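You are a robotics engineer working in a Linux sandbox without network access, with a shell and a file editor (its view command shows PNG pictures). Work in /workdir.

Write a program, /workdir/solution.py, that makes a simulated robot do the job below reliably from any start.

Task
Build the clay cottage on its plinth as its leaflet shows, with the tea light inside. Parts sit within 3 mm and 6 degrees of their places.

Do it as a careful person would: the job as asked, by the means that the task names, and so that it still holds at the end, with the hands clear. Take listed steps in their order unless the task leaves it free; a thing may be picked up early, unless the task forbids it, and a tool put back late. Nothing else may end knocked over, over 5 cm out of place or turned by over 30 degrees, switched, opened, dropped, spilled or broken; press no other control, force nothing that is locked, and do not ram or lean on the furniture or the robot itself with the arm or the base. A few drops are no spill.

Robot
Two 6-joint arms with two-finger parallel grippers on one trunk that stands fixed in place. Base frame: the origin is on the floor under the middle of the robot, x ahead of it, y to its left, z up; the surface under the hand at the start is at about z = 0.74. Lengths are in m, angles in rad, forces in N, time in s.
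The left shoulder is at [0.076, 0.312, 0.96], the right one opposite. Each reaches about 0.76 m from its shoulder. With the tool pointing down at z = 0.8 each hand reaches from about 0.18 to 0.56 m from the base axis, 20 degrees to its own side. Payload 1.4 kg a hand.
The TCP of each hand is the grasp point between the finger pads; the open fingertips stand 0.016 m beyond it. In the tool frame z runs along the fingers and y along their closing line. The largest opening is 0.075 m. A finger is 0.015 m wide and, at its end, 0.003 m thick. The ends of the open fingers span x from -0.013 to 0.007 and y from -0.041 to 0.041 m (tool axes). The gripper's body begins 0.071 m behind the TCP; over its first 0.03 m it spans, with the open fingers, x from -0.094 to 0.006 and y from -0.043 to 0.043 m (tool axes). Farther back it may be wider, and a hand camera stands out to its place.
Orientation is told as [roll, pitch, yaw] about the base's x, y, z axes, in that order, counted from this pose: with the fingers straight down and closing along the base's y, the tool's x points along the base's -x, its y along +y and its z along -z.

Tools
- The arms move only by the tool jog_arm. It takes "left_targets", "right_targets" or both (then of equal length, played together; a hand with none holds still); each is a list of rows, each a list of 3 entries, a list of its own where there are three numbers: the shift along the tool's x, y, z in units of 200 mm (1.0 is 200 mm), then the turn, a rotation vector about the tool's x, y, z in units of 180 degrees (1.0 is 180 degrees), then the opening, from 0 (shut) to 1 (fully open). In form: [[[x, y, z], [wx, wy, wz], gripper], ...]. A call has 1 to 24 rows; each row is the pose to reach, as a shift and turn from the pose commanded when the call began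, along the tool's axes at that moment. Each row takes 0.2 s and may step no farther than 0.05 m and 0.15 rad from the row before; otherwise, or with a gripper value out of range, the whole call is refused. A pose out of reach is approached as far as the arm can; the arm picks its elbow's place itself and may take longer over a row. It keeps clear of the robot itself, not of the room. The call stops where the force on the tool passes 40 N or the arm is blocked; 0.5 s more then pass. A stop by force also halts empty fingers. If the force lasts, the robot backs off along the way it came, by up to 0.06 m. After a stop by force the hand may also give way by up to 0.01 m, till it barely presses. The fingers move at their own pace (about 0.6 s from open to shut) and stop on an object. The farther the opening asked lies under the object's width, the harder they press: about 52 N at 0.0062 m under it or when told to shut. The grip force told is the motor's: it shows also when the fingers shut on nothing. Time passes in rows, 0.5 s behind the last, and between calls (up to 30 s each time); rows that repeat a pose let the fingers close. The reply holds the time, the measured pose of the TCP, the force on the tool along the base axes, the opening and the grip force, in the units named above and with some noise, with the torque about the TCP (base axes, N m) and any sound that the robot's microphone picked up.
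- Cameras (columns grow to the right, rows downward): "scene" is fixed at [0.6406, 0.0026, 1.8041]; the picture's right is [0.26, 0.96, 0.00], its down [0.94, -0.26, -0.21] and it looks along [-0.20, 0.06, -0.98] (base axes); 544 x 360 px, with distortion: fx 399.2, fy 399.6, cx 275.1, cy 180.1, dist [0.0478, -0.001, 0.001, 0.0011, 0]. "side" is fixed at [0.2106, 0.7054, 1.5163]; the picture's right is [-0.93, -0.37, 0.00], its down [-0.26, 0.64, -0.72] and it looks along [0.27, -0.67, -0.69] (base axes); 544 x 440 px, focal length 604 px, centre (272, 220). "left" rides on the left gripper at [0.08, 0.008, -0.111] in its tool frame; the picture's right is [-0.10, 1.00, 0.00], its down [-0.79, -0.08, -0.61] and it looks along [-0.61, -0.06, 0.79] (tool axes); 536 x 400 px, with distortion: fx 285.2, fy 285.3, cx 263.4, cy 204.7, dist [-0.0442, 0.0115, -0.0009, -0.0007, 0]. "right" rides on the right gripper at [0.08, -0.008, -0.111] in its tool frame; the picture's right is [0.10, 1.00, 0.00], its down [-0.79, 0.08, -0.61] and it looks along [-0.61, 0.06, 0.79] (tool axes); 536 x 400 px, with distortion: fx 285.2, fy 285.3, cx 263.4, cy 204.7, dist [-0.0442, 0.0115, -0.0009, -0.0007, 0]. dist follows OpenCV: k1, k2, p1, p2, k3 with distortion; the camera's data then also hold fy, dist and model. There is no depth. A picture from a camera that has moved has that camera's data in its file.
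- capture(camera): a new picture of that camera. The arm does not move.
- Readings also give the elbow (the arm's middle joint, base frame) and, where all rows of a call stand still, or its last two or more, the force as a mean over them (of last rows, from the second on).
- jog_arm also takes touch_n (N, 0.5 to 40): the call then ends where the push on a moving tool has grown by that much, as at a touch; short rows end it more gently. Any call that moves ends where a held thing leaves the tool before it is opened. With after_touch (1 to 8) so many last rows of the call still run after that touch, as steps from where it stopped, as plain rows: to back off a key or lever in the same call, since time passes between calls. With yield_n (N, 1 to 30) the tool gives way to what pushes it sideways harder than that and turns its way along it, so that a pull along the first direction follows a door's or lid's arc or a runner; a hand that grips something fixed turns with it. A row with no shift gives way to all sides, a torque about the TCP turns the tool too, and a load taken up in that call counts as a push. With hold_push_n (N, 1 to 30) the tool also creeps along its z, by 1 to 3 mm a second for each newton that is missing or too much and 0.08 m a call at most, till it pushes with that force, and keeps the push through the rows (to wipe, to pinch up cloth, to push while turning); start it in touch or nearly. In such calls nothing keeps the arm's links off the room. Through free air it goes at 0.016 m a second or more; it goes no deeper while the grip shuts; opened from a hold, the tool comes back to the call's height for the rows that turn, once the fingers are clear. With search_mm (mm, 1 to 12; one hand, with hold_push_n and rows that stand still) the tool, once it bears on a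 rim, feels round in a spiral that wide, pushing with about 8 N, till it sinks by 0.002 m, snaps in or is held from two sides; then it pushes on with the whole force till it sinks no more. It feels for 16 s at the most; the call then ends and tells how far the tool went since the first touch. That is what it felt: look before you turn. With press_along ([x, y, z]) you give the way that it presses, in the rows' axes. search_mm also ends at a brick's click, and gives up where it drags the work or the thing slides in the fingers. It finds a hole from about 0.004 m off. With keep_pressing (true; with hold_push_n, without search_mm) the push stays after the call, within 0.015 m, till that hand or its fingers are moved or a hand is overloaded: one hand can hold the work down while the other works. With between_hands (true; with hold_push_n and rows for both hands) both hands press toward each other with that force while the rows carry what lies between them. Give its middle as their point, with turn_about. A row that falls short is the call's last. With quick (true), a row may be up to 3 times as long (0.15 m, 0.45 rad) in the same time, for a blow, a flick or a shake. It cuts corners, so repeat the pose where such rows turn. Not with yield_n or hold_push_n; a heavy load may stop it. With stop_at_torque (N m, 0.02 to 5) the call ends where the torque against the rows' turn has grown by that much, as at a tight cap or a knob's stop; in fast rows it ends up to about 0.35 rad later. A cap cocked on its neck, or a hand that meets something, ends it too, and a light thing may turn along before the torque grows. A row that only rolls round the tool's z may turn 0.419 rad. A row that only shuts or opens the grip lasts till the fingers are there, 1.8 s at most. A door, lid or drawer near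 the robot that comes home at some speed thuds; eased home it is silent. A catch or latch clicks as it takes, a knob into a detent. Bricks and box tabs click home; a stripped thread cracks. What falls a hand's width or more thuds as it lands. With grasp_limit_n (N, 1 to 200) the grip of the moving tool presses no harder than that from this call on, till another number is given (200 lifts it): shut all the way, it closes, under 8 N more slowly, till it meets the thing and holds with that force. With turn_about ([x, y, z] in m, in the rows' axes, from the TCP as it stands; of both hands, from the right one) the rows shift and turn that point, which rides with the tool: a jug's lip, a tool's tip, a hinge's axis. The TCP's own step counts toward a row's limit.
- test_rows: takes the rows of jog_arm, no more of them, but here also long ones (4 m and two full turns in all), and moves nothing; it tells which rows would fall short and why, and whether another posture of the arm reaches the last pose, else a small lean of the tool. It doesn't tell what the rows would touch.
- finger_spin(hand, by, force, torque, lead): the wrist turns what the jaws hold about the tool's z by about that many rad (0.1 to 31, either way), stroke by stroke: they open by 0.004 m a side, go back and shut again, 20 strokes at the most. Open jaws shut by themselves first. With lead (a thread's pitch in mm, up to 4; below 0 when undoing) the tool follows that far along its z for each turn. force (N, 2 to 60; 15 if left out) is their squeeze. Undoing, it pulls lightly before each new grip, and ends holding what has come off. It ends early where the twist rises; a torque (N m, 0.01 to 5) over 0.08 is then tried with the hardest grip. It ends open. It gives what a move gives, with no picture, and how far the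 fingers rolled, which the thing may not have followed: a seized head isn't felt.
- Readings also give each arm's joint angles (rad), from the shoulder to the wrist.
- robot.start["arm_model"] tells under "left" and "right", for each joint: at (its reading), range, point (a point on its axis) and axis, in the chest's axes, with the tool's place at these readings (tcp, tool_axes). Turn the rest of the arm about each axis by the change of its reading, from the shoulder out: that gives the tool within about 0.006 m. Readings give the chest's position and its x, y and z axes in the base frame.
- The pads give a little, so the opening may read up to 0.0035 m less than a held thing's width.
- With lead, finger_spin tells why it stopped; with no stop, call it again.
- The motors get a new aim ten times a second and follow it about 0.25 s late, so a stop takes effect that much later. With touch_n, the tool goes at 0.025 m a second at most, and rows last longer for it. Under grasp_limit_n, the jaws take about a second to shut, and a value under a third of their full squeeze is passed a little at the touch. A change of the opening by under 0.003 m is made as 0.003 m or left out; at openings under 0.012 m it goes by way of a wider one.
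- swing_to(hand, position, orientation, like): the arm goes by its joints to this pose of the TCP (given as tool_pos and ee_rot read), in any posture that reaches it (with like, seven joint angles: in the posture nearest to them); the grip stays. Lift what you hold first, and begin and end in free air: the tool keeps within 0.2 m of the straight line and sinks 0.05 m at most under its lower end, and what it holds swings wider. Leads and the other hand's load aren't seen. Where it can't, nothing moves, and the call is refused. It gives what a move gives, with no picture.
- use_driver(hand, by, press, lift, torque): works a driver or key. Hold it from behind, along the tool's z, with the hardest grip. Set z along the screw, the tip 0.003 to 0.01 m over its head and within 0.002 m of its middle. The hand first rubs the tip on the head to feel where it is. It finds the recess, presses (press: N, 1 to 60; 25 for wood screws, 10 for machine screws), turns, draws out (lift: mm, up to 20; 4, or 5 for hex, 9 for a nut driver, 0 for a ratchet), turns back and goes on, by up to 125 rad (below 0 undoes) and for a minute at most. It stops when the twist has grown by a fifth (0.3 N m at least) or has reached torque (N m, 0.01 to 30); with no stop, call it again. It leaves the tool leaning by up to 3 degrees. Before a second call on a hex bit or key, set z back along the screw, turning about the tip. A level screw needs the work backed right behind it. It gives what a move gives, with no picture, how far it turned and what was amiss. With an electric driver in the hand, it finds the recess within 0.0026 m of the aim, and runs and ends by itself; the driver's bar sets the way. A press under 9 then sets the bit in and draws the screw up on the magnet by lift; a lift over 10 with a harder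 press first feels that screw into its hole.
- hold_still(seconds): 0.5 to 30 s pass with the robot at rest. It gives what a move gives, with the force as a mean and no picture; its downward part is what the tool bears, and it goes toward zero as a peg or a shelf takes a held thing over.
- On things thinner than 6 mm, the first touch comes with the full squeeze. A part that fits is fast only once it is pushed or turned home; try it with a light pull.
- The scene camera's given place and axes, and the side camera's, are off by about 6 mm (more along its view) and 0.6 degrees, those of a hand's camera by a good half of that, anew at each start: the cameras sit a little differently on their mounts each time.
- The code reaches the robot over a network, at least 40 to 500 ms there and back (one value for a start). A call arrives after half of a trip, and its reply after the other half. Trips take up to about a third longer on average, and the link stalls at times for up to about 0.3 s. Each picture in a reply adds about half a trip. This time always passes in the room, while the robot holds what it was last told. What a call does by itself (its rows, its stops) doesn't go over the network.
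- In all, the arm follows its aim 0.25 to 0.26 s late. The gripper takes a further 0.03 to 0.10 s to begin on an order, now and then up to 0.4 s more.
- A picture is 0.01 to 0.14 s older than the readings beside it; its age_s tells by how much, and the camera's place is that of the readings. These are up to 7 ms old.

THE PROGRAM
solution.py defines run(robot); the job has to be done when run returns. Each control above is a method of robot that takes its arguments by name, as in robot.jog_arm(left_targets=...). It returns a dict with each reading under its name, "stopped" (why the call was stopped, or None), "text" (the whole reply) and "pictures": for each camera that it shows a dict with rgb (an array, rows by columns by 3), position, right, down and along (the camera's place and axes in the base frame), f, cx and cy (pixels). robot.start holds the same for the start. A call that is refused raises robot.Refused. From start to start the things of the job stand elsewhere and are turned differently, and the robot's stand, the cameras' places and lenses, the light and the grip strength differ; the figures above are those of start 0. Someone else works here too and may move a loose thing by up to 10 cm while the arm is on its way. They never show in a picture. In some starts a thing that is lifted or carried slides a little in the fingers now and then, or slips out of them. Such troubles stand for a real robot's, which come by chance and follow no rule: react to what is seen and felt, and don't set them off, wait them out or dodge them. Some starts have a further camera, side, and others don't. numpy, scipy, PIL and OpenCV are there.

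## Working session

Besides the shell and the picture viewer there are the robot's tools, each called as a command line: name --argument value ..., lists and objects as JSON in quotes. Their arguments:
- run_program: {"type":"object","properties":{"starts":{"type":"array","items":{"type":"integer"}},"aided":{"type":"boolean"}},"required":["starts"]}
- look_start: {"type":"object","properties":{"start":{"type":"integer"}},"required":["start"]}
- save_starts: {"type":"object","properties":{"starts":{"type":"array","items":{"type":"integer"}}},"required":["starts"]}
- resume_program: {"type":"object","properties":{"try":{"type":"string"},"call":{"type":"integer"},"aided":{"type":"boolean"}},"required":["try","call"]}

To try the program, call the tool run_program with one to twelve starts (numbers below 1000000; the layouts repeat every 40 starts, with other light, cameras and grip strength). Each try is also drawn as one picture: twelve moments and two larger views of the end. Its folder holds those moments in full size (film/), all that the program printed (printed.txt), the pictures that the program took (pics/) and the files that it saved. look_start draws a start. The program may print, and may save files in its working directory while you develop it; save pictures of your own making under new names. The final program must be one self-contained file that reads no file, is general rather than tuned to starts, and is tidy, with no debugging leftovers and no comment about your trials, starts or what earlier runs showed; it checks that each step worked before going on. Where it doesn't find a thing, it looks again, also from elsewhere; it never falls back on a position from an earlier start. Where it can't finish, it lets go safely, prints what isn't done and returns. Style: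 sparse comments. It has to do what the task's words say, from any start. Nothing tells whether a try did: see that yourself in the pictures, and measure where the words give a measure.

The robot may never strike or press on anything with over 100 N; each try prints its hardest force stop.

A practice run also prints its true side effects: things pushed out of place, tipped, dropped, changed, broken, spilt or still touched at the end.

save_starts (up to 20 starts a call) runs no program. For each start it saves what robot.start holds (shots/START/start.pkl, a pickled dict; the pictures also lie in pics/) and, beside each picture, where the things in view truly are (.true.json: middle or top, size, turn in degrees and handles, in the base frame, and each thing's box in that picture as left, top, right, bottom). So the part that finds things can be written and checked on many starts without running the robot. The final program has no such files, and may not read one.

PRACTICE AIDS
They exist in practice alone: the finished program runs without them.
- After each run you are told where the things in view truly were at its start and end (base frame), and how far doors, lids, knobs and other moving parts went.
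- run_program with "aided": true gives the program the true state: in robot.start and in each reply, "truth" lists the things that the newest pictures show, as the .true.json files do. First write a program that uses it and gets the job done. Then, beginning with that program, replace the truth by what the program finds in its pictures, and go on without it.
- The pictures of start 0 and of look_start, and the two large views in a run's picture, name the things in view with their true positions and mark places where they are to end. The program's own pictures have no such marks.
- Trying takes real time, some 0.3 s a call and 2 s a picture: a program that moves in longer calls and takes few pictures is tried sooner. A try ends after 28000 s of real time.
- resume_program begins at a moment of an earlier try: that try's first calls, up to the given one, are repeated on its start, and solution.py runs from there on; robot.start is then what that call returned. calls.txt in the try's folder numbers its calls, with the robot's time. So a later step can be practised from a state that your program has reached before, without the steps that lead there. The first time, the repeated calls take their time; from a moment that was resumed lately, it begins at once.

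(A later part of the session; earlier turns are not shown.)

```bash
cd /workdir && grep -B7 -m3 "not where it was" runs/015_start0/log.txt | cut -c1-190; for s in 5 8 10 28; do echo == $s; grep -B3 -A4 "not where it was" runs/015_start$s/log.txt | cut -c1-190; done; grep -n "class Found" -A22 src/e_view.py
```

```text
 111   #15 R   r2:338/0.99/0.95
 111   found roof 2 [ 642. -283.  740.] -163
 111 SLIDE plinth [435.  41.] -8 by [-31. -58.] -16
 111 GRASP plinth right cost 0.1 pitch 15 [435.  41. 754.] take [-0.  9.  8.]
 134   #16 R to[-21.1 -3.2 -95.6 0.2 0.2 0.7] lag[ 2.1 -2.5  1.4] PL:700/0.95/1.00
 138   #17 R to[-30.2 -1.8 -40.9 0.1 0.1 -0.3] lag[2.4 0.1 2.8] PL:638/0.95/1.00 MOVED PL[0.3 -18.5 -0.3 0.1 -0.0 -0.2]
 141   #18 R to[-5.5 4.8 -14.5 -0.7 0.5 -0.2] lag[-2.6  0.7 -6.2] PL:711/0.13/0.97
 141 TROUBLE in grasp the plinth is not where it was
--
 176 LOCATE tea light True
 184   #22 L   tea:157/0.95/0.99 MOVED SB[1.2 1.0 0.0 -0.1 0.1 -0.0] MOVED tea[1.4 -1.6 -0.1 0.1 0.0 0.0]
 184   found tea light [671. 301. 739.] 0
 206   #23 R   PL:914/0.97/1.00
 206 GRASP tea light left cost 2.2 pitch 30 [671. 301. 739.] take [-5.  0. 24.]
 211   #24 L to[-34.2 -1.2 -92.8 0.1 0.3 -0.2] lag[-1.8 -1.6  0.9] tea:93/0.94/0.98
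 214   #25 L to[-22.3 -0.9 -40.1 -0.3 0.5 -0.3] lag[-0.1 -1.4  1.9]
 214 TROUBLE in grasp the tea light is not where it was
--
 218 LOCATE tea light True
 222   #27 L   tea:153/0.94/1.00
 222   found tea light [669. 302. 739.] 0
 240   #28 R   PL:915/0.97/1.00 tea:70/0.86/0.98
 240 GRASP tea light left cost 2.4 pitch 30 [669. 302. 739.] take [-5.  0. 24.]
 244   #29 L to[-34.3 -2.3 -92.4 0.3 -0.0 0.3] lag[-1.6 -0.6 -0.1] tea:89/0.95/0.97
 247   #30 L to[-21.7 -1.4 -41.6 -0.0 0.4 0.1] lag[-1.3 -2.4  2.2]
 247 TROUBLE in grasp the tea light is not where it was
== 5
 145   #16 R to[-27.9 -1.7 -97.5 -0.2 -0.4 -0.1] lag[ 1.9 -0.6  2.8] PL:790/0.91/1.00
 148   #17 R to[-14.7 -4.5 -46.0 -0.5 -0.3 -0.7] lag[0.6 0.9 2.8] PL:703/0.88/0.99
 150   #18 R to[-7.3 0.4 -22.1 -0.0 -0.3 -0.1] lag[ 0.9 -0.1  1.9] PL:636/0.11/0.98
 150 TROUBLE in grasp the plinth is not where it was
 154 LOCATE plinth True
 158   #19 R   PL:836/0.12/0.99
 166   #20 S  
 176   #21 L   PL:821/0.96/1.00 gD:169/0.55/0.92
== 8
 140 GRASP tea light left cost 0.1 pitch 8 [284. 206. 740.] take [ 1.  1. 22.]
 144   #17 L to[-11.7 -2.9 -94.7 0.4 -0.2 -0.9] lag[-1.3 -0.2 -0.4] PL:303/0.87/0.99 tea:158/0.94/0.99 MOVED PL[-0.7 -1.7 0.0 -0.0 0.0 0.2] MOVED SB[-0.9 -2.4 -0.0 -0.0 -0.0 0.2] MOVED tea[-
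 147   #18 L to[-4.7 2.2 -46.5 -0.5 0.2 -0.3] lag[ 2.  -1.1  1.9] PL:168/0.82/1.00 tea:159/0.00/0.00
 147 TROUBLE in grasp the tea light is not where it was
 147 LOCATE plinth True
 153   #19 R   PL:762/0.96/1.00 tea:151/0.00/0.14
 153   found plinth [476.  80. 753.] -95
 153 LOCATE tea light True
== 10
 293 GRASP tea light left cost 0.1 pitch 8 [378. 197. 740.] take [ 1. -0. 22.]
 299   #43 L to[-14.0 1.5 -96.7 0.2 0.9 -0.5] lag[ 0.2 -0.1 -1.1] PL:376/0.84/1.00 tea:160/0.86/1.00
 302   #44 L to[-5.4 1.1 -45.9 -0.2 0.3 -0.1] lag[-0.7  0.7  1.2] PL:328/0.95/1.00 tea:160/0.00/0.00
 302 TROUBLE in grasp the tea light is not where it was
 302 LOCATE plinth True
 305   #45 L   PL:810/0.94/1.00
 305   found plinth [393.  43. 753.] 147
 305 LOCATE tea light True
--
1041   #239 L   PL:467/0.94/1.00 r1:343/0.67/0.89
1041 GRASP roof 1 right cost 1.5 pitch 51 [658. -80. 739.] take [-6.  0. 23.]
1045   #240 R to[-81.5 1.4 -65.3 -0.2 -0.3 -0.4] lag[-2.2  1.1  6.5]
1045 TROUBLE in grasp the roof is not where it was
1045 LOCATE plinth True
1052   #241 L   PL:284/0.73/0.99
1052   found plinth [394.  44. 753.] 146
1052 LOCATE roof 1 True
--
1367   #333 R at[0.1 0.1 8.3 0.5 -0.5 0.4] lag[ 0.3 -0.5 -2.5] PL:135/0.83/1.00 chi:87/0.70/0.90
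1372   #334 L at[-1.1 -1.5 -1.0 -0.5 -0.0 0.2]  PL:306/0.90/0.99 rid:193/0.53/1.00 chi:17/0.85/1.00
1372   #335 R at[-0.6 -1.7 -1.0 -0.6 -0.6 0.1] lag[0.9 0.6 3.1] PL:115/0.78/1.00 rid:185/0.53/1.00 chi:81/0.66/0.91
1372 TROUBLE in insert the ridge is not where it was
1378 LOCATE plinth True
1384 TEXT None ['left hand out of reach, approached as far as the arm can: row 22 (row 22: the arm would meet the other arm; short by 0.009 m and 0.07 rad)', "left joints allow a turn about 
1384 TROUBLE in locate the left arm was stopped
1384 LOCATE plinth True
== 28
 336 GRASP window gable right cost 3.2 pitch 60 [612.  94. 745.] take [16. -0. 57.]
 344   #58 R to[-39.1 8.0 -42.4 0.5 0.8 0.0] lag[-0.6 -1.8 -3.4] SB:150/0.97/1.00 gW:124/0.82/0.92
 345   #59 R to[-37.1 -1.6 -23.5 0.3 0.3 -0.1] lag[ 1.  -0.8 -1.1] SB:184/0.89/1.00 gW:227/0.51/0.95 w1:218/0.46/0.61
 345 TROUBLE in grasp the window gable is not where it was
 351 LOCATE plinth True
 365   #60 L   PL:743/0.94/1.00
 365   found plinth [403. -28. 754.] -17
 365 LOCATE window gable True
```

```bash
cd /workdir && sed -n 1,275p src/e_view.py
```

```text
# ---------------------------------------------------------------- seeing

# Per material: log(red / green) and log(blue / green) against white, and log brightness against the table top.
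PALETTE = np.array([(-0.03, 0.04, -2.5, -0.5), (-0.09, -0.22, -0.3, 0.9), (0, 0, -0.1, 1.2), (0.11, -0.2, -0.2, 1.0),
                    (0.55, -0.22, -0.6, 0.9), (-0.5, 0.4, -1.2, 0.6), (0.3, -0.26, -1.2, 0.3), (-0.36, -0.29, -1.4, 0.2),
                    (-0.2, -0.6, -0.7, 0.8), (0.03, -0.04, -0.7, 0.6), (0.22, -0.55, -0.3, 1.0), (-0.01, -0.06, -0.4, 1.2), (-0.17, -0.04, -0.7, 0.4)])


class Match:
    """How well a body's model agrees with a picture."""

    def __init__(self, edges=0, worth=0.0, fit=0.0, pixels=0, fill=0.0):
        self.edges, self.worth, self.fit, self.pixels, self.fill = edges, worth, fit, pixels, fill

    @property
    def good(self):
        return self.edges >= 12 and self.fit > 0.55 and (self.fill > 0.4 or self.pixels < 30)

    @property
    def absent(self):
        return self.edges >= 40 and self.pixels > 150 and not self.good


def support(found):
    """The length of edges that agree, beyond what chance would give."""
    return sum(match.worth * (match.fit - 0.35) for match in found.values() if match.good)


class Trace:
    """A body's edge samples in a picture. Twists are motions of the body along the camera's axes."""

    def __init__(self, view, body):
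        self.view, self.body, self.twist, self.fit = view, body, np.zeros(6), 0.0
        i, self.normal, *self.sides, self.worth = view.outline(body)
        to_camera = inv(view.camera.T)
        self.X = app(to_camera @ body.T, body.model.points[i])
        self.uv = view.lens.pixel(self.X)
        self.D = adjoint(to_camera) @ (body.jacobian() - view.camera.jacobian())
        self.prior = self.D @ body.filter.P @ self.D.T
        J = self.motion(self.X)
        self.doubt = np.percentile(np.sqrt(((J @ self.prior) * J).sum(1).clip(0)), 90) if len(i) else 0
        self.reach = np.ceil(np.clip(3 * self.doubt + 1.5, 3, 45))

    def edges(self):
        offset, weight = self.view.crossings(self.uv, self.normal, self.reach, *self.sides)
        if self.body not in self.view.screens:
            weight = weight * ~self.view.lens.pick(self.view.hidden, self.uv[:, None] + offset[..., None] * self.normal[:, None])
        return offset, weight

    def motion(self, X):
        """How far, in pixels, a twist moves the samples along their normals."""
        along = self.normal * self.view.lens.f
        g = np.c_[along / X[:, 2:], -(along * X[:, :2]).sum(1) / X[:, 2] ** 2]
        return np.c_[g, np.cross(X, g)]

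    def expected(self):
        return ((self.view.lens.pixel(app(exp(self.twist), self.X)) - self.uv) * self.normal).sum(1)

    def votes(self, shifts, width):
        step = 1 + len(self.uv) // 200
        offset, weight, normal, worth = (values[::step] for values in (*self.edges, self.normal, self.worth))
        return (weight * np.exp(-0.5 * ((offset - (shifts @ normal.T)[..., None]) / width) ** 2)).max(2) @ worth * step

    def equations(self, width, expected=None):
        """The information and the pull of the edges that lie about where they are expected."""
        (offset, weight), now = self.edges, self.expected()
        odds = weight * np.exp(-0.5 * ((offset - (now if expected is None else expected)[:, None]) / width) ** 2)
        odds /= odds.sum(1, keepdims=True) + 0.08
        trust, J = odds.sum(1), self.motion(app(exp(self.twist), self.X))
        weighted = J.T * (trust * self.worth / (0.8 * width) ** 2)
        return weighted @ J, weighted @ ((odds * offset).sum(1) / trust.clip(1e-9) - now + J @ self.twist)

    def softened(self, width, expected=None, coarse=False):
        """The same, allowing for the model's own errors."""
        information, pull = self.equations(width, expected)
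        about = adjoint(pose(self.X.mean(0)))
        floor = about @ np.diag(np.square(spread(0.08, 0.08) * (1 + 3 * self.X[:, 2].mean()) * (4 if coarse else 1))) @ about.T
        soften = np.linalg.inv(np.eye(6) + information @ floor) / (6 if coarse else 1)
        return soften @ information, soften @ pull

    def judge(self, tolerance):
        offset, weight = self.edges
        self.fit = ((weight > 0.15) & (np.abs(offset - self.expected()[:, None]) < tolerance)).any(1) @ self.worth / self.worth.sum()
        if self.twist @ np.linalg.solve(self.prior + 1e-12 * np.eye(6), self.twist) > 45:
            self.fit = min(self.fit, 0.3)


class View:
    """One picture, and the bodies that are expected in it."""

    def __init__(self, camera, picture, bodies, screens):
        self.camera, self.bodies, self.screens = camera, bodies, screens
        self.lens = Lens(picture)
        self.image = picture['rgb'].astype(np.float32)
        self.grid = np.stack(np.meshgrid(np.arange(self.lens.w), np.arange(self.lens.h)), -1).astype(np.float32)
        self.flat = cv2.GaussianBlur(self.lens.sample(self.image, self.grid), (0, 0), 0.7)
        self.found, self.shown, self.drawn = collections.defaultdict(Match), [], []
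        self.refresh()
        self.balance()

    def refresh(self):
        """Draws the bodies anew if any of them has moved."""
        shown, to_camera = [b for b in self.bodies + self.screens if b.known], inv(self.camera.T)
        drawn = [to_camera @ b.T for b in shown]
        if shown == self.shown and np.allclose(drawn, self.drawn, atol=1e-6):
            return
        self.shown, self.drawn = shown, drawn
        self.near, self.item, self.face = draw(self.lens, [(b.model, T) for b, T in zip(self.shown, self.drawn)])
        self.farthest = cv2.erode(self.near, np.ones((3, 3)))
        self.mat = np.full(self.item.shape, -1, np.int8)
        self.shade = np.ones(self.item.shape, np.float32)
        self.areas = np.bincount(self.item.ravel() + 1, minlength=len(shown) + 1)[1:]
        for k in np.flatnonzero(self.areas):
            body, here = shown[k], self.item == k
            self.mat[here] = body.model.mats[self.face[here]]
            self.shade[here] = self.shading(body)[self.face[here]]
        self.hidden = cv2.dilate(np.uint8(self.mat == DARK), np.ones((7, 7))) > 0

    @staticmethod
    def shading(body):
        return (0.7 + 0.3 * body.model.normals @ body.T[2, :3]) * np.where(body.model.sunk, 0.6, 1)

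    def ground(self, uv, height):
        rays = self.lens.ray(uv) @ self.camera.T[:3, :3].T
        eye = self.camera.T[:3, 3]
        return eye + rays * ((height - eye[2]) / np.minimum(rays[..., 2:], -1e-6))

    @staticmethod
    def tones(rgb):
        level = np.log(rgb.clip(0) + 8)
        return np.stack([level[..., 0] - level[..., 1], level[..., 2] - level[..., 1], level.max(-1)], -1)

    def balance(self):
        """Takes the camera's colour cast and exposure from the bare table top."""
        x, y, _ = np.moveaxis(self.ground(self.grid[::4, ::4], TABLE), -1, 0)
        bare = (self.item[::4, ::4] < 0) & (x > 0.2) & (x < 0.8) & (np.abs(y) < 0.42)
        tones = self.tones(self.flat[::4, ::4][bare])
        cloth = getattr(self.camera, 'cloth', np.array([-0.14, -0.11, 5.0]))
        for width in 0.08, 0.06, 0.04, 0.04:
            weight = np.exp(-0.5 * (norm(tones[:, :2] - cloth[:2]) / width) ** 2) * (tones[:, 2] > 4.4) * (tones[:, 2] < 5.4)
            cloth = (weight @ tones + 50 * cloth) / (weight.sum() + 50)
        self.camera.cloth = cloth
        self.neutral = np.float32(cloth - (*PALETTE[CLOTH, :2], 0))

    def balanced(self, rgb):
        """Tones without the cast, which itself fades in the highlights."""
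        return self.tones(rgb) - self.neutral * (1 - ((rgb[..., 1:2] - 200) / 55).clip(0, 1) * np.float32((0.8, 0.8, 0)))

    def likeness(self, rgb, mat, lenient=1.0):
        """From 0 to 1, how much colours look like a material, be it pale with light or deep in shade."""
        tone, proto = self.balanced(rgb), np.float32(PALETTE[mat])
        hue, size = proto[..., :2], norm(proto[..., :2])
        depth = ((tone[..., :2] * hue).sum(-1) / (size ** 2 + 1e-6)).clip(0.65, 1.6)
        miss = norm(tone[..., :2] - depth[..., None] * hue) / (0.04 + 0.13 * size)
        stray = (tone[..., 2] - tone[..., 2].clip(proto[..., 2], proto[..., 3])) / 0.2
        glare = ((rgb.min(-1) - 225) / 20).clip(0, 1) * (size < 0.1) * (proto[..., 3] > 1)
        return np.maximum(np.exp(-0.5 * (miss ** 2 + (stray / lenient ** 2) ** 2) / lenient ** 2), glare)

    def outline(self, body):
        """The body's edge samples that should show, with the side on which its face lies and what lies beyond."""
        k = self.shown.index(body)
        model, T, lens = body.model, self.drawn[k], self.lens
        X = app(T, model.points)
        front = ((model.normals @ T[:3, :3].T)[model.sides] * X[:, None]).sum(2) < 0
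        uv = lens.pixel(X)
        along = lens.pixel(X + model.spacing * model.tangents @ T[:3, :3].T) - uv
        length = norm(along).clip(1e-9)
        normal = np.c_[along[:, 1], -along[:, 0]] / length[:, None] * np.where(front[:, :1], 1, -1)
        face = np.where(front[:, 0], model.sides[:, 0], model.sides[:, 1])
        ok = (front[:, 0] != front[:, 1]) | (front.all(1) & model.sharp)
        ok &= lens.inside(uv, 5) & (X[:, 2] > 0.02) & (length > 0.25 * model.spacing * lens.f[0] / X[:, 2].clip(0.02))
        ok &= lens.pick(self.farthest, uv) < 1 / (X[:, 2] * 0.985).clip(0.01)
        ok &= lens.pick(self.mat, uv + 1.6 * normal) == model.mats[face]
        beyond = lens.pick(self.mat, uv - 1.6 * normal)
        if body in self.screens:
            ok &= (beyond != DARK) & (model.points[:, 2] > -0.05) & (uv[:, 1] < 0.71 * lens.h)
        else:
            ok &= ~lens.pick(self.hidden, uv)
        contrast = np.log(self.shading(body)[face] / lens.pick(self.shade, uv - 1.6 * normal))
        crease = beyond == model.mats[face]
        ok &= ~crease | (np.abs(contrast) > 0.2)
        i = np.flatnonzero(ok)
        return i, normal[i], model.mats[face[i]], beyond[i], contrast[i], np.minimum(length[i] / 6, 1) * np.where(crease[i], 0.6, 1)

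    def crossings(self, uv, normal, reach, mat, beyond, contrast):
        """Along each normal: the offsets of the likeliest edges in the picture, and their weights."""
        steps = np.arange(-reach - 2.5, reach + 2.6, 0.5)
        lines = uv[:, None] + steps[:, None] * normal[:, None]
        profile = np.mean([self.lens.sample(self.image, lines + w * normal[:, None, ::-1] * (1, -1)) for w in (-1.2, 0, 1.2)], 0)
        slope = gaussian_filter1d(profile, 1.3, axis=1, order=1) * 2
        strength = norm(slope)
        peak = np.zeros_like(strength)
        peak[:, 4:-4] = strength[:, 4:-4] * (strength[:, 4:-4] > strength[:, 3:-5]) * (strength[:, 4:-4] >= strength[:, 5:-3])
        j = np.argsort(-peak, 1)[:, :3 + int(reach) // 5].clip(4, len(steps) - 5)
        row = np.arange(len(uv))[:, None]
        a, b, c = strength[row, j - 1], strength[row, j], strength[row, j + 1]
        offset = steps[j] + 0.25 * ((a - c) / np.minimum(a - 2 * b + c, -1e-6)).clip(-2, 2)
        inner, outer = (self.likeness(profile[row, j + o], mat[:, None], 1.7) for o in (4, -4))
        polarity = slope[row, j].sum(2) * np.sign(contrast)[:, None] > 0
        darker = profile[row, j + np.where(contrast > 0, -4, 4)[:, None]].max(2) < 0.6 * profile[row, j + np.where(contrast > 0, 4, -4)[:, None]].max(2)
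        crease = polarity * np.maximum(inner, outer) * np.maximum(np.minimum(inner, outer), 0.7 * darker)
        border = inner * (1.05 - outer / (outer + inner + 1e-3) * 1.6).clip(0.1, 1)
        weight = np.where((mat == beyond)[:, None], crease, border) * ((peak[row, j] - 3) / 8).clip(0, 1)
        return offset, weight

    def align(self, traces, coarse=False):
        """Draws the models onto the picture's edges together. The filter is told of those that agree, which are returned."""
        filter, starts, widths = self.camera.filter, [None] * len(traces), [max(trace.doubt, 0.8) for trace in traces]
        if coarse:
            reach = max(trace.reach for trace in traces)
            shifts, width = np.array(list(itertools.product(np.linspace(-reach, reach, 21), repeat=2))), max(reach / 8, 1.5)
            shift = shifts[np.argmax(sum(trace.votes(shifts, width) for trace in traces) * np.exp(-0.1 * (norm(shifts) / reach) ** 2))]
            starts, widths = [trace.normal @ shift for trace in traces], [1.5 * width] * len(traces)
        D = np.concatenate([trace.D for trace in traces])
        prior, finest = D @ filter.P @ D.T, 1.0 if coarse else 0.7
        for widths in np.geomspace(widths, finest, 9):
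            informations, pulls = zip(*map(Trace.softened, traces, widths, starts))
            twists = prior @ np.linalg.solve(np.eye(len(D)) + block_diag(*informations) @ prior, np.concatenate(pulls))
            for trace, twist in zip(traces, twists.reshape(-1, 6)):
                trace.twist = twist
            starts = [None] * len(traces)
        for trace in traces:
            trace.judge(1.6 if coarse else 1.1)
        agreeing = [trace for trace in traces if trace.fit > (0.4 if coarse else 0.55)]
        if agreeing:
            informations, pulls = zip(*[trace.softened(finest, None, coarse) for trace in agreeing])
            filter.update(np.concatenate([trace.D for trace in agreeing]), block_diag(*informations), np.concatenate(pulls))
        return agreeing

    def fill(self, body):
        """How many pixels the body should cover, and the share of them that have its colours."""
        here = cv2.erode(np.uint8(self.item == self.shown.index(body)), np.ones((3, 3))) > 0
        rows, columns = np.nonzero(here & (~self.hidden | (body in self.screens)) & (self.shade > 0.5))
        if not len(rows):
            return 0, 0.0
        few = np.s_[rows[::1 + len(rows) // 800], columns[::1 + len(rows) // 800]]
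        return len(rows), np.mean(self.likeness(self.flat[few], self.mat[few], 1.5) > 0.25)

    def match(self, bodies):
        """Fits bodies to the picture: coarsely, one group after another, while their places are in doubt, then all at once."""
        before, rounds, drawn, lost = self.camera.filter.state(), collections.Counter(), set(), []
        while True:
            self.refresh()
            traces = [Trace(self, body) for body in bodies if body not in [trace.body for trace in lost] and self.pixels(body)]
            traces = [trace for trace in traces if len(trace.uv) >= 12]
            groups = collections.defaultdict(list)
            for trace in traces:
                if trace.reach > 7 and rounds[trace.body] < 2:
                    groups[trace.body.root].append(trace)
            if not groups:
                break
            group = max(groups.values(), key=lambda group: sum(trace.worth.sum() for trace in group))
            rounds.update(trace.body for trace in group)
            agreeing = self.align(group, coarse=True)
            drawn.update(trace.body for trace in agreeing)
            lost += [] if agreeing else group
        if traces:
            self.align(traces)
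        found = {trace.body: Match(len(trace.uv), trace.worth.sum(), trace.fit, *self.fill(trace.body)) for trace in traces + lost}
        misled = [body for body in drawn if body in found and not found[body].good]
        if misled:
            self.camera.filter.restore(before)
            found.update(self.match([body for body in bodies if body not in misled]))
        return found

    def explain(self, bodies, suspects, enough=0.8):
        """Fits bodies, and tries for each suspect that fits poorly the changes that are given for it, each with the proof that it needs."""
        filter = self.camera.filter
        before = filter.state()
        best, after = self.match(bodies), filter.state()
        for group, changes in suspects:
            kept, bar = before, 0
```

```bash
cd /workdir && sed -n 275,300p src/e_view.py; grep -n "r1:\|roof 1" runs/015_start11/log.txt | cut -c1-150 | awk 'NR<=45' | sed 's/lag\[[^]]*\]//' ; cat step.py replay.py | head -70
```

```text
            kept, bar = before, 0
            for proof, change in changes:
                matches = [best[body] for body in group if body in best]
                worth = sum(match.worth for match in matches)
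                if sum(match.edges for match in matches) < 20 or sum(match.worth * match.fit for match in matches) > enough * worth:
                    break
                filter.restore(before)
                change()
                changed, found = filter.state(), self.match(bodies)
                needed = proof * max(0.12 * worth, 6)
                if support(found) - needed > support(best) - bar:
                    best, after, kept, bar = found, filter.state(), changed, needed
            before = kept
        filter.restore(after)
        self.found.update(best)

    def pixels(self, body):
        return self.areas[self.shown.index(body)] if body in self.shown else 0

    def cloth(self):
        red, blue, _ = np.moveaxis(self.balanced(self.flat), -1, 0)
        return (self.likeness(self.flat, CLOTH, 1.3) > 0.3) & (red < -0.11) & (red < blue - 0.06)

    def table_top(self):
        """The outline of the table, as far as the picture shows it."""
        _, labels, stats, _ = cv2.connectedComponentsWithStats(cv2.morphologyEx(np.uint8(self.cloth()), cv2.MORPH_OPEN, np.ones((3, 3))))
16:  92 LOCATE roof 1 True
17:  97   #14 R   PL:547/0.96/1.00 r1:371/0.75/0.92
18:  97   found roof 1 [ 282. -133.  741.] -84
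403:1042   #298 L   PL:147/0.87/1.00 r1:279/0.77/0.91
404:1042 GRASP roof 1 right cost 0.5 pitch -7 [ 280. -134.  742.] take [ 1.  0. 25.]
405:1048   #299 R to[9.7 2.4 -94.4 -0.0 -0.3 -0.3]  PL:255/0.94/1.00 r1:326/0.84/0.96
406:1050   #300 R to[2.8 2.3 -45.4 0.2 -0.2 -0.3]  PL:206/0.96/1.00 r1:311/0.81/0.97
407:1052   #301 R to[0.4 1.5 -22.7 0.3 -0.1 -0.2]  PL:169/0.98/1.00 r1:304/0.87/0.96
408:1053   #302 R to[-1.2 1.1 -0.1 0.3 0.1 -0.1]  PL:136/0.95/1.00 r1:293/0.93/0.94
410:1058   #303 R   PL:245/0.85/1.00 r1:245/0.98/0.96
411:1058 PLACE roof 1 in hand [1.2 -0.1 0.4 -0.3 0.3 -0.4] pitch 28
412:1062   #304 L at[-32.8 -3.1 65.3 -0.4 -1.3 -0.3]  PL:147/0.92/1.00 r1:336/0.84/0.95
413:1062   #305 R at[-34.2 -2.6 64.8 -0.3 -1.3 -0.2]  PL:230/0.82/0.99 r1:256/0.96/0.96
414:1066   #306 L at[-1.0 0.3 16.3 0.2 0.3 -0.1]  PL:148/0.92/1.00 w1:102/0.45/0.68 r1:319/0.77/0.98
415:1066   #307 R at[0.7 -0.6 15.0 0.1 -0.1 -0.3]  PL:192/0.87/1.00 r1:254/0.94/0.96
416:1066 INSERT roof 1 0
417:1068   #308 L at[0.6 2.5 7.4 0.6 -0.4 -0.2]  PL:147/0.94/1.00 w1:106/0.46/0.71 r1:319/0.87/0.96
418:1068   #309 R at[0.2 2.5 6.7 0.7 -0.4 -0.0]  PL:193/0.90/1.00 r1:256/0.89/0.95
419:1071   #310 L at[0.7 1.6 5.4 0.8 0.0 -0.2]  PL:149/0.93/1.00 w1:104/0.47/0.68 r1:263/0.91/0.96
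420:1071   #311 R at[0.2 1.5 4.5 0.8 -0.2 -0.2]  PL:193/0.89/1.00 r1:253/0.93/0.96
421:1073   #312 L at[0.2 1.0 5.3 0.1 -0.4 -0.2]  PL:149/0.91/1.00 w1:105/0.46/0.69 r1:250/0.95/0.96
422:1073   #313 R at[0.2 0.7 4.7 0.1 -0.5 -0.1]  PL:187/0.90/1.00 r1:256/0.94/0.96
423:1076   #314 L at[0.6 2.1 5.2 0.4 -1.2 0.3]  PL:148/0.94/1.00 r1:272/0.94/0.95
424:1076   #315 R at[-0.3 3.0 4.2 0.7 -0.6 0.2]  PL:193/0.87/1.00 r1:256/0.92/0.96
425:1080   #316 L at[0.2 0.6 5.0 0.1 -0.7 -0.1]  PL:149/0.93/1.00 w1:108/0.41/0.82 r1:248/0.92/0.97
426:1080   #317 R at[-0.2 0.7 4.5 0.2 -0.5 -0.0]  PL:189/0.91/0.99 r1:255/0.93/0.96
427:1082   #318 L at[-0.0 4.0 5.1 0.8 0.1 0.2]  PL:147/0.96/1.00 gW:309/0.37/0.99 w1:104/0.35/0.68 r1:265/0.90/0.97
428:1082   #319 R at[-0.1 4.3 4.4 0.8 -0.0 0.2]  PL:193/0.92/1.00 r1:256/0.93/0.96
429:1086   #320 L at[0.5 1.0 5.0 0.4 -0.0 -0.1]  PL:148/0.95/1.00 gD:298/0.40/0.86 w1:101/0.41/0.85 r1:264/0.93/0.97
430:1086   #321 R at[0.0 1.1 4.3 0.4 0.0 -0.0]  PL:188/0.86/1.00 r1:256/0.93/0.96
431:1090   #322 L at[0.9 1.9 4.9 0.7 -0.4 -0.0]  PL:147/0.95/1.00 w1:100/0.46/0.78 r1:290/0.91/0.97
432:1090   #323 R at[0.1 2.1 4.1 0.8 -0.2 0.0]  PL:194/0.83/1.00 r1:256/0.93/0.96
433:1095   #324 L at[-5.0 -0.9 3.8 -0.4 0.5 0.5]  PL:147/0.92/1.00 w1:102/0.55/0.78 r1:295/0.93/0.99
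434:1095   #325 R at[-6.7 -0.3 3.0 -0.4 0.6 0.8]  PL:175/0.88/0.99 r1:255/0.92/0.96
435:1098   #326 L at[-4.1 0.8 0.4 -0.3 -0.4 0.6]  PL:147/0.90/1.00 w1:103/0.48/0.70 r1:235/0.92/0.96
436:1098   #327 R at[-5.2 1.2 -0.6 -0.1 0.6 0.7]  PL:179/0.90/1.00 r1:254/0.93/0.97
439:1104   #328 L at[-3.7 3.2 -0.3 -0.0 1.6 0.6]  PL:142/0.94/1.00 r1:281/0.82/0.90 MOVED r1[1.6 2.0 0.4 0.1 1.0 -0.1]
440:1104   #329 R at[-0.4 2.1 -0.5 -0.1 1.1 0.7]  PL:149/0.87/0.98 r1:339/0.91/0.93 MOVED r1[3.2 -1.1 -0.1 -0.1 -0.6 0.1]
441:1104 DONE roof 1 [-0.4 2.1 -0.5 -0.1 1.1 0.7] True
534:1364   #388 L at[2.1 -0.1 10.3 -0.0 -0.1 -0.2]  PL:19/0.75/1.00 r1:104/0.39/1.00 rid:177/0.60/1.00
543:1376 LOCATE roof 1 True
544:1384   #394 R at[0.3 2.6 -0.4 -0.3 1.5 0.7]  PL:72/0.89/1.00 r1:346/0.73/0.95
545:1384   found roof 1 [387.  13. 812.] -60
546:1384 STRAIGHTEN roof 1 [0.3 2.6 -0.4 -0.3 1.5 0.7]
552:1393 LOCATE roof 1 True
exec(open('/workdir/replay.py').read())
def step(run,n,show=True):
    j,h,e=load(run,n,'before');w=j.world
    if show: im=overlay(w.view(h),2)
    T0=h.camera.T if h else None;L={t:t.local for t in w.things.values() if t.known};t0=time.time()
    v=w.look(h,[w[x] for x in e['focus'] if x])
    print(n,'%.2fs'%(time.time()-t0),'cam',(log(inv(T0)@h.camera.T)*[1e3,1e3,1e3,57,57,57]).round(1) if h else '',e['focus'])
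    for t,m in v.found.items():
        d=log(inv(L[t])@t.local)*[1e3,1e3,1e3,57,57,57]
        print('%14s'%t.name,m.edges,'%.2f %.2f'%(m.fit,m.fill),d.round(1) if np.abs(d).max()>0.5 else '')
    return [im,overlay(v,2)] if show else []
if __name__=='__main__':
    mont(sum([step(glob.glob('/workdir/runs/'+sys.argv[1])[0].split('/')[-1],int(n)) for n in sys.argv[2:]],[]),'/tmp/a.png',2,0.8)
exec(open('/workdir/dev2.py').read())
for f in ['src/h_plan.py','src/i_job.py']: exec(compile(open('/workdir/'+f).read(),f,'exec'))
class Rep(Still):
    def capture(s,camera): return {'pictures':{camera:s.pic}}
_logs={}
def picfile(run,n):
    fs=sorted(glob.glob(f'/workdir/runs/{run}/pics/*.png'),key=lambda f:(int(f.split('/')[-1].split('_')[0]),f))
    return fs[n-4+len([f for f in fs if '/000_' in f])]
def load(run,n,when='before'):
    """world as it was at picture n of a run; returns job, hand"""
    if run not in _logs: _logs[run]=pickle.load(open(f'/workdir/runs/{run}/log.pkl','rb'))
    e=[x for x in _logs[run] if x['n']==n][0];r=Rep(0);r.pic=loadpic(picfile(run,n))
    r.start['pictures']['scene']=loadpic(f'/workdir/runs/{run}/pics/000_scene.png')
    j=Job(r);w=j.world;st=e[when];w.filter.P=np.float64(e['before']['P']);w.top=st['top']
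    tools={'tool%d'%h.s:h.tool for h in w.hands}
    for k,o in enumerate(w.filter.owners):
        if isinstance(o,Frame):
            p,l=st['frames'][o.name+str(k)];o.local=l;o.parent=None if p is None else tools.get(p) or w[p]
    for h,t,(op,held,cl) in zip(w.hands,st['tools'],st['hands']):
        vars(h.tool).update(t);h.opening=op;h.body.model=gripper_at(round(op*1e4));h.held=w[held] if held else None
        if cl is not None: h.camera.cloth=cl
    return j,{h.side:h for h in w.hands}.get(e['side']),e
def wire(v,blocks,im,scale=2,col=(0,255,255),flip=True):
    if flip: im=im[::-1,::-1].copy()
    for b in blocks:
        V=app(inv(v.camera.T)@b.T,b.model.verts);uv=v.lens.bend(v.lens.pixel(V))
        for a,c in {tuple(x) for x in b.model.ends}:
            if min(V[a,2],V[c,2])>0.03: cv2.line(im,tuple(np.int32((uv[a]+.5)*scale)),tuple(np.int32((uv[c]+.5)*scale)),col,1,cv2.LINE_AA)
    return im[::-1,::-1].copy() if flip else im
```

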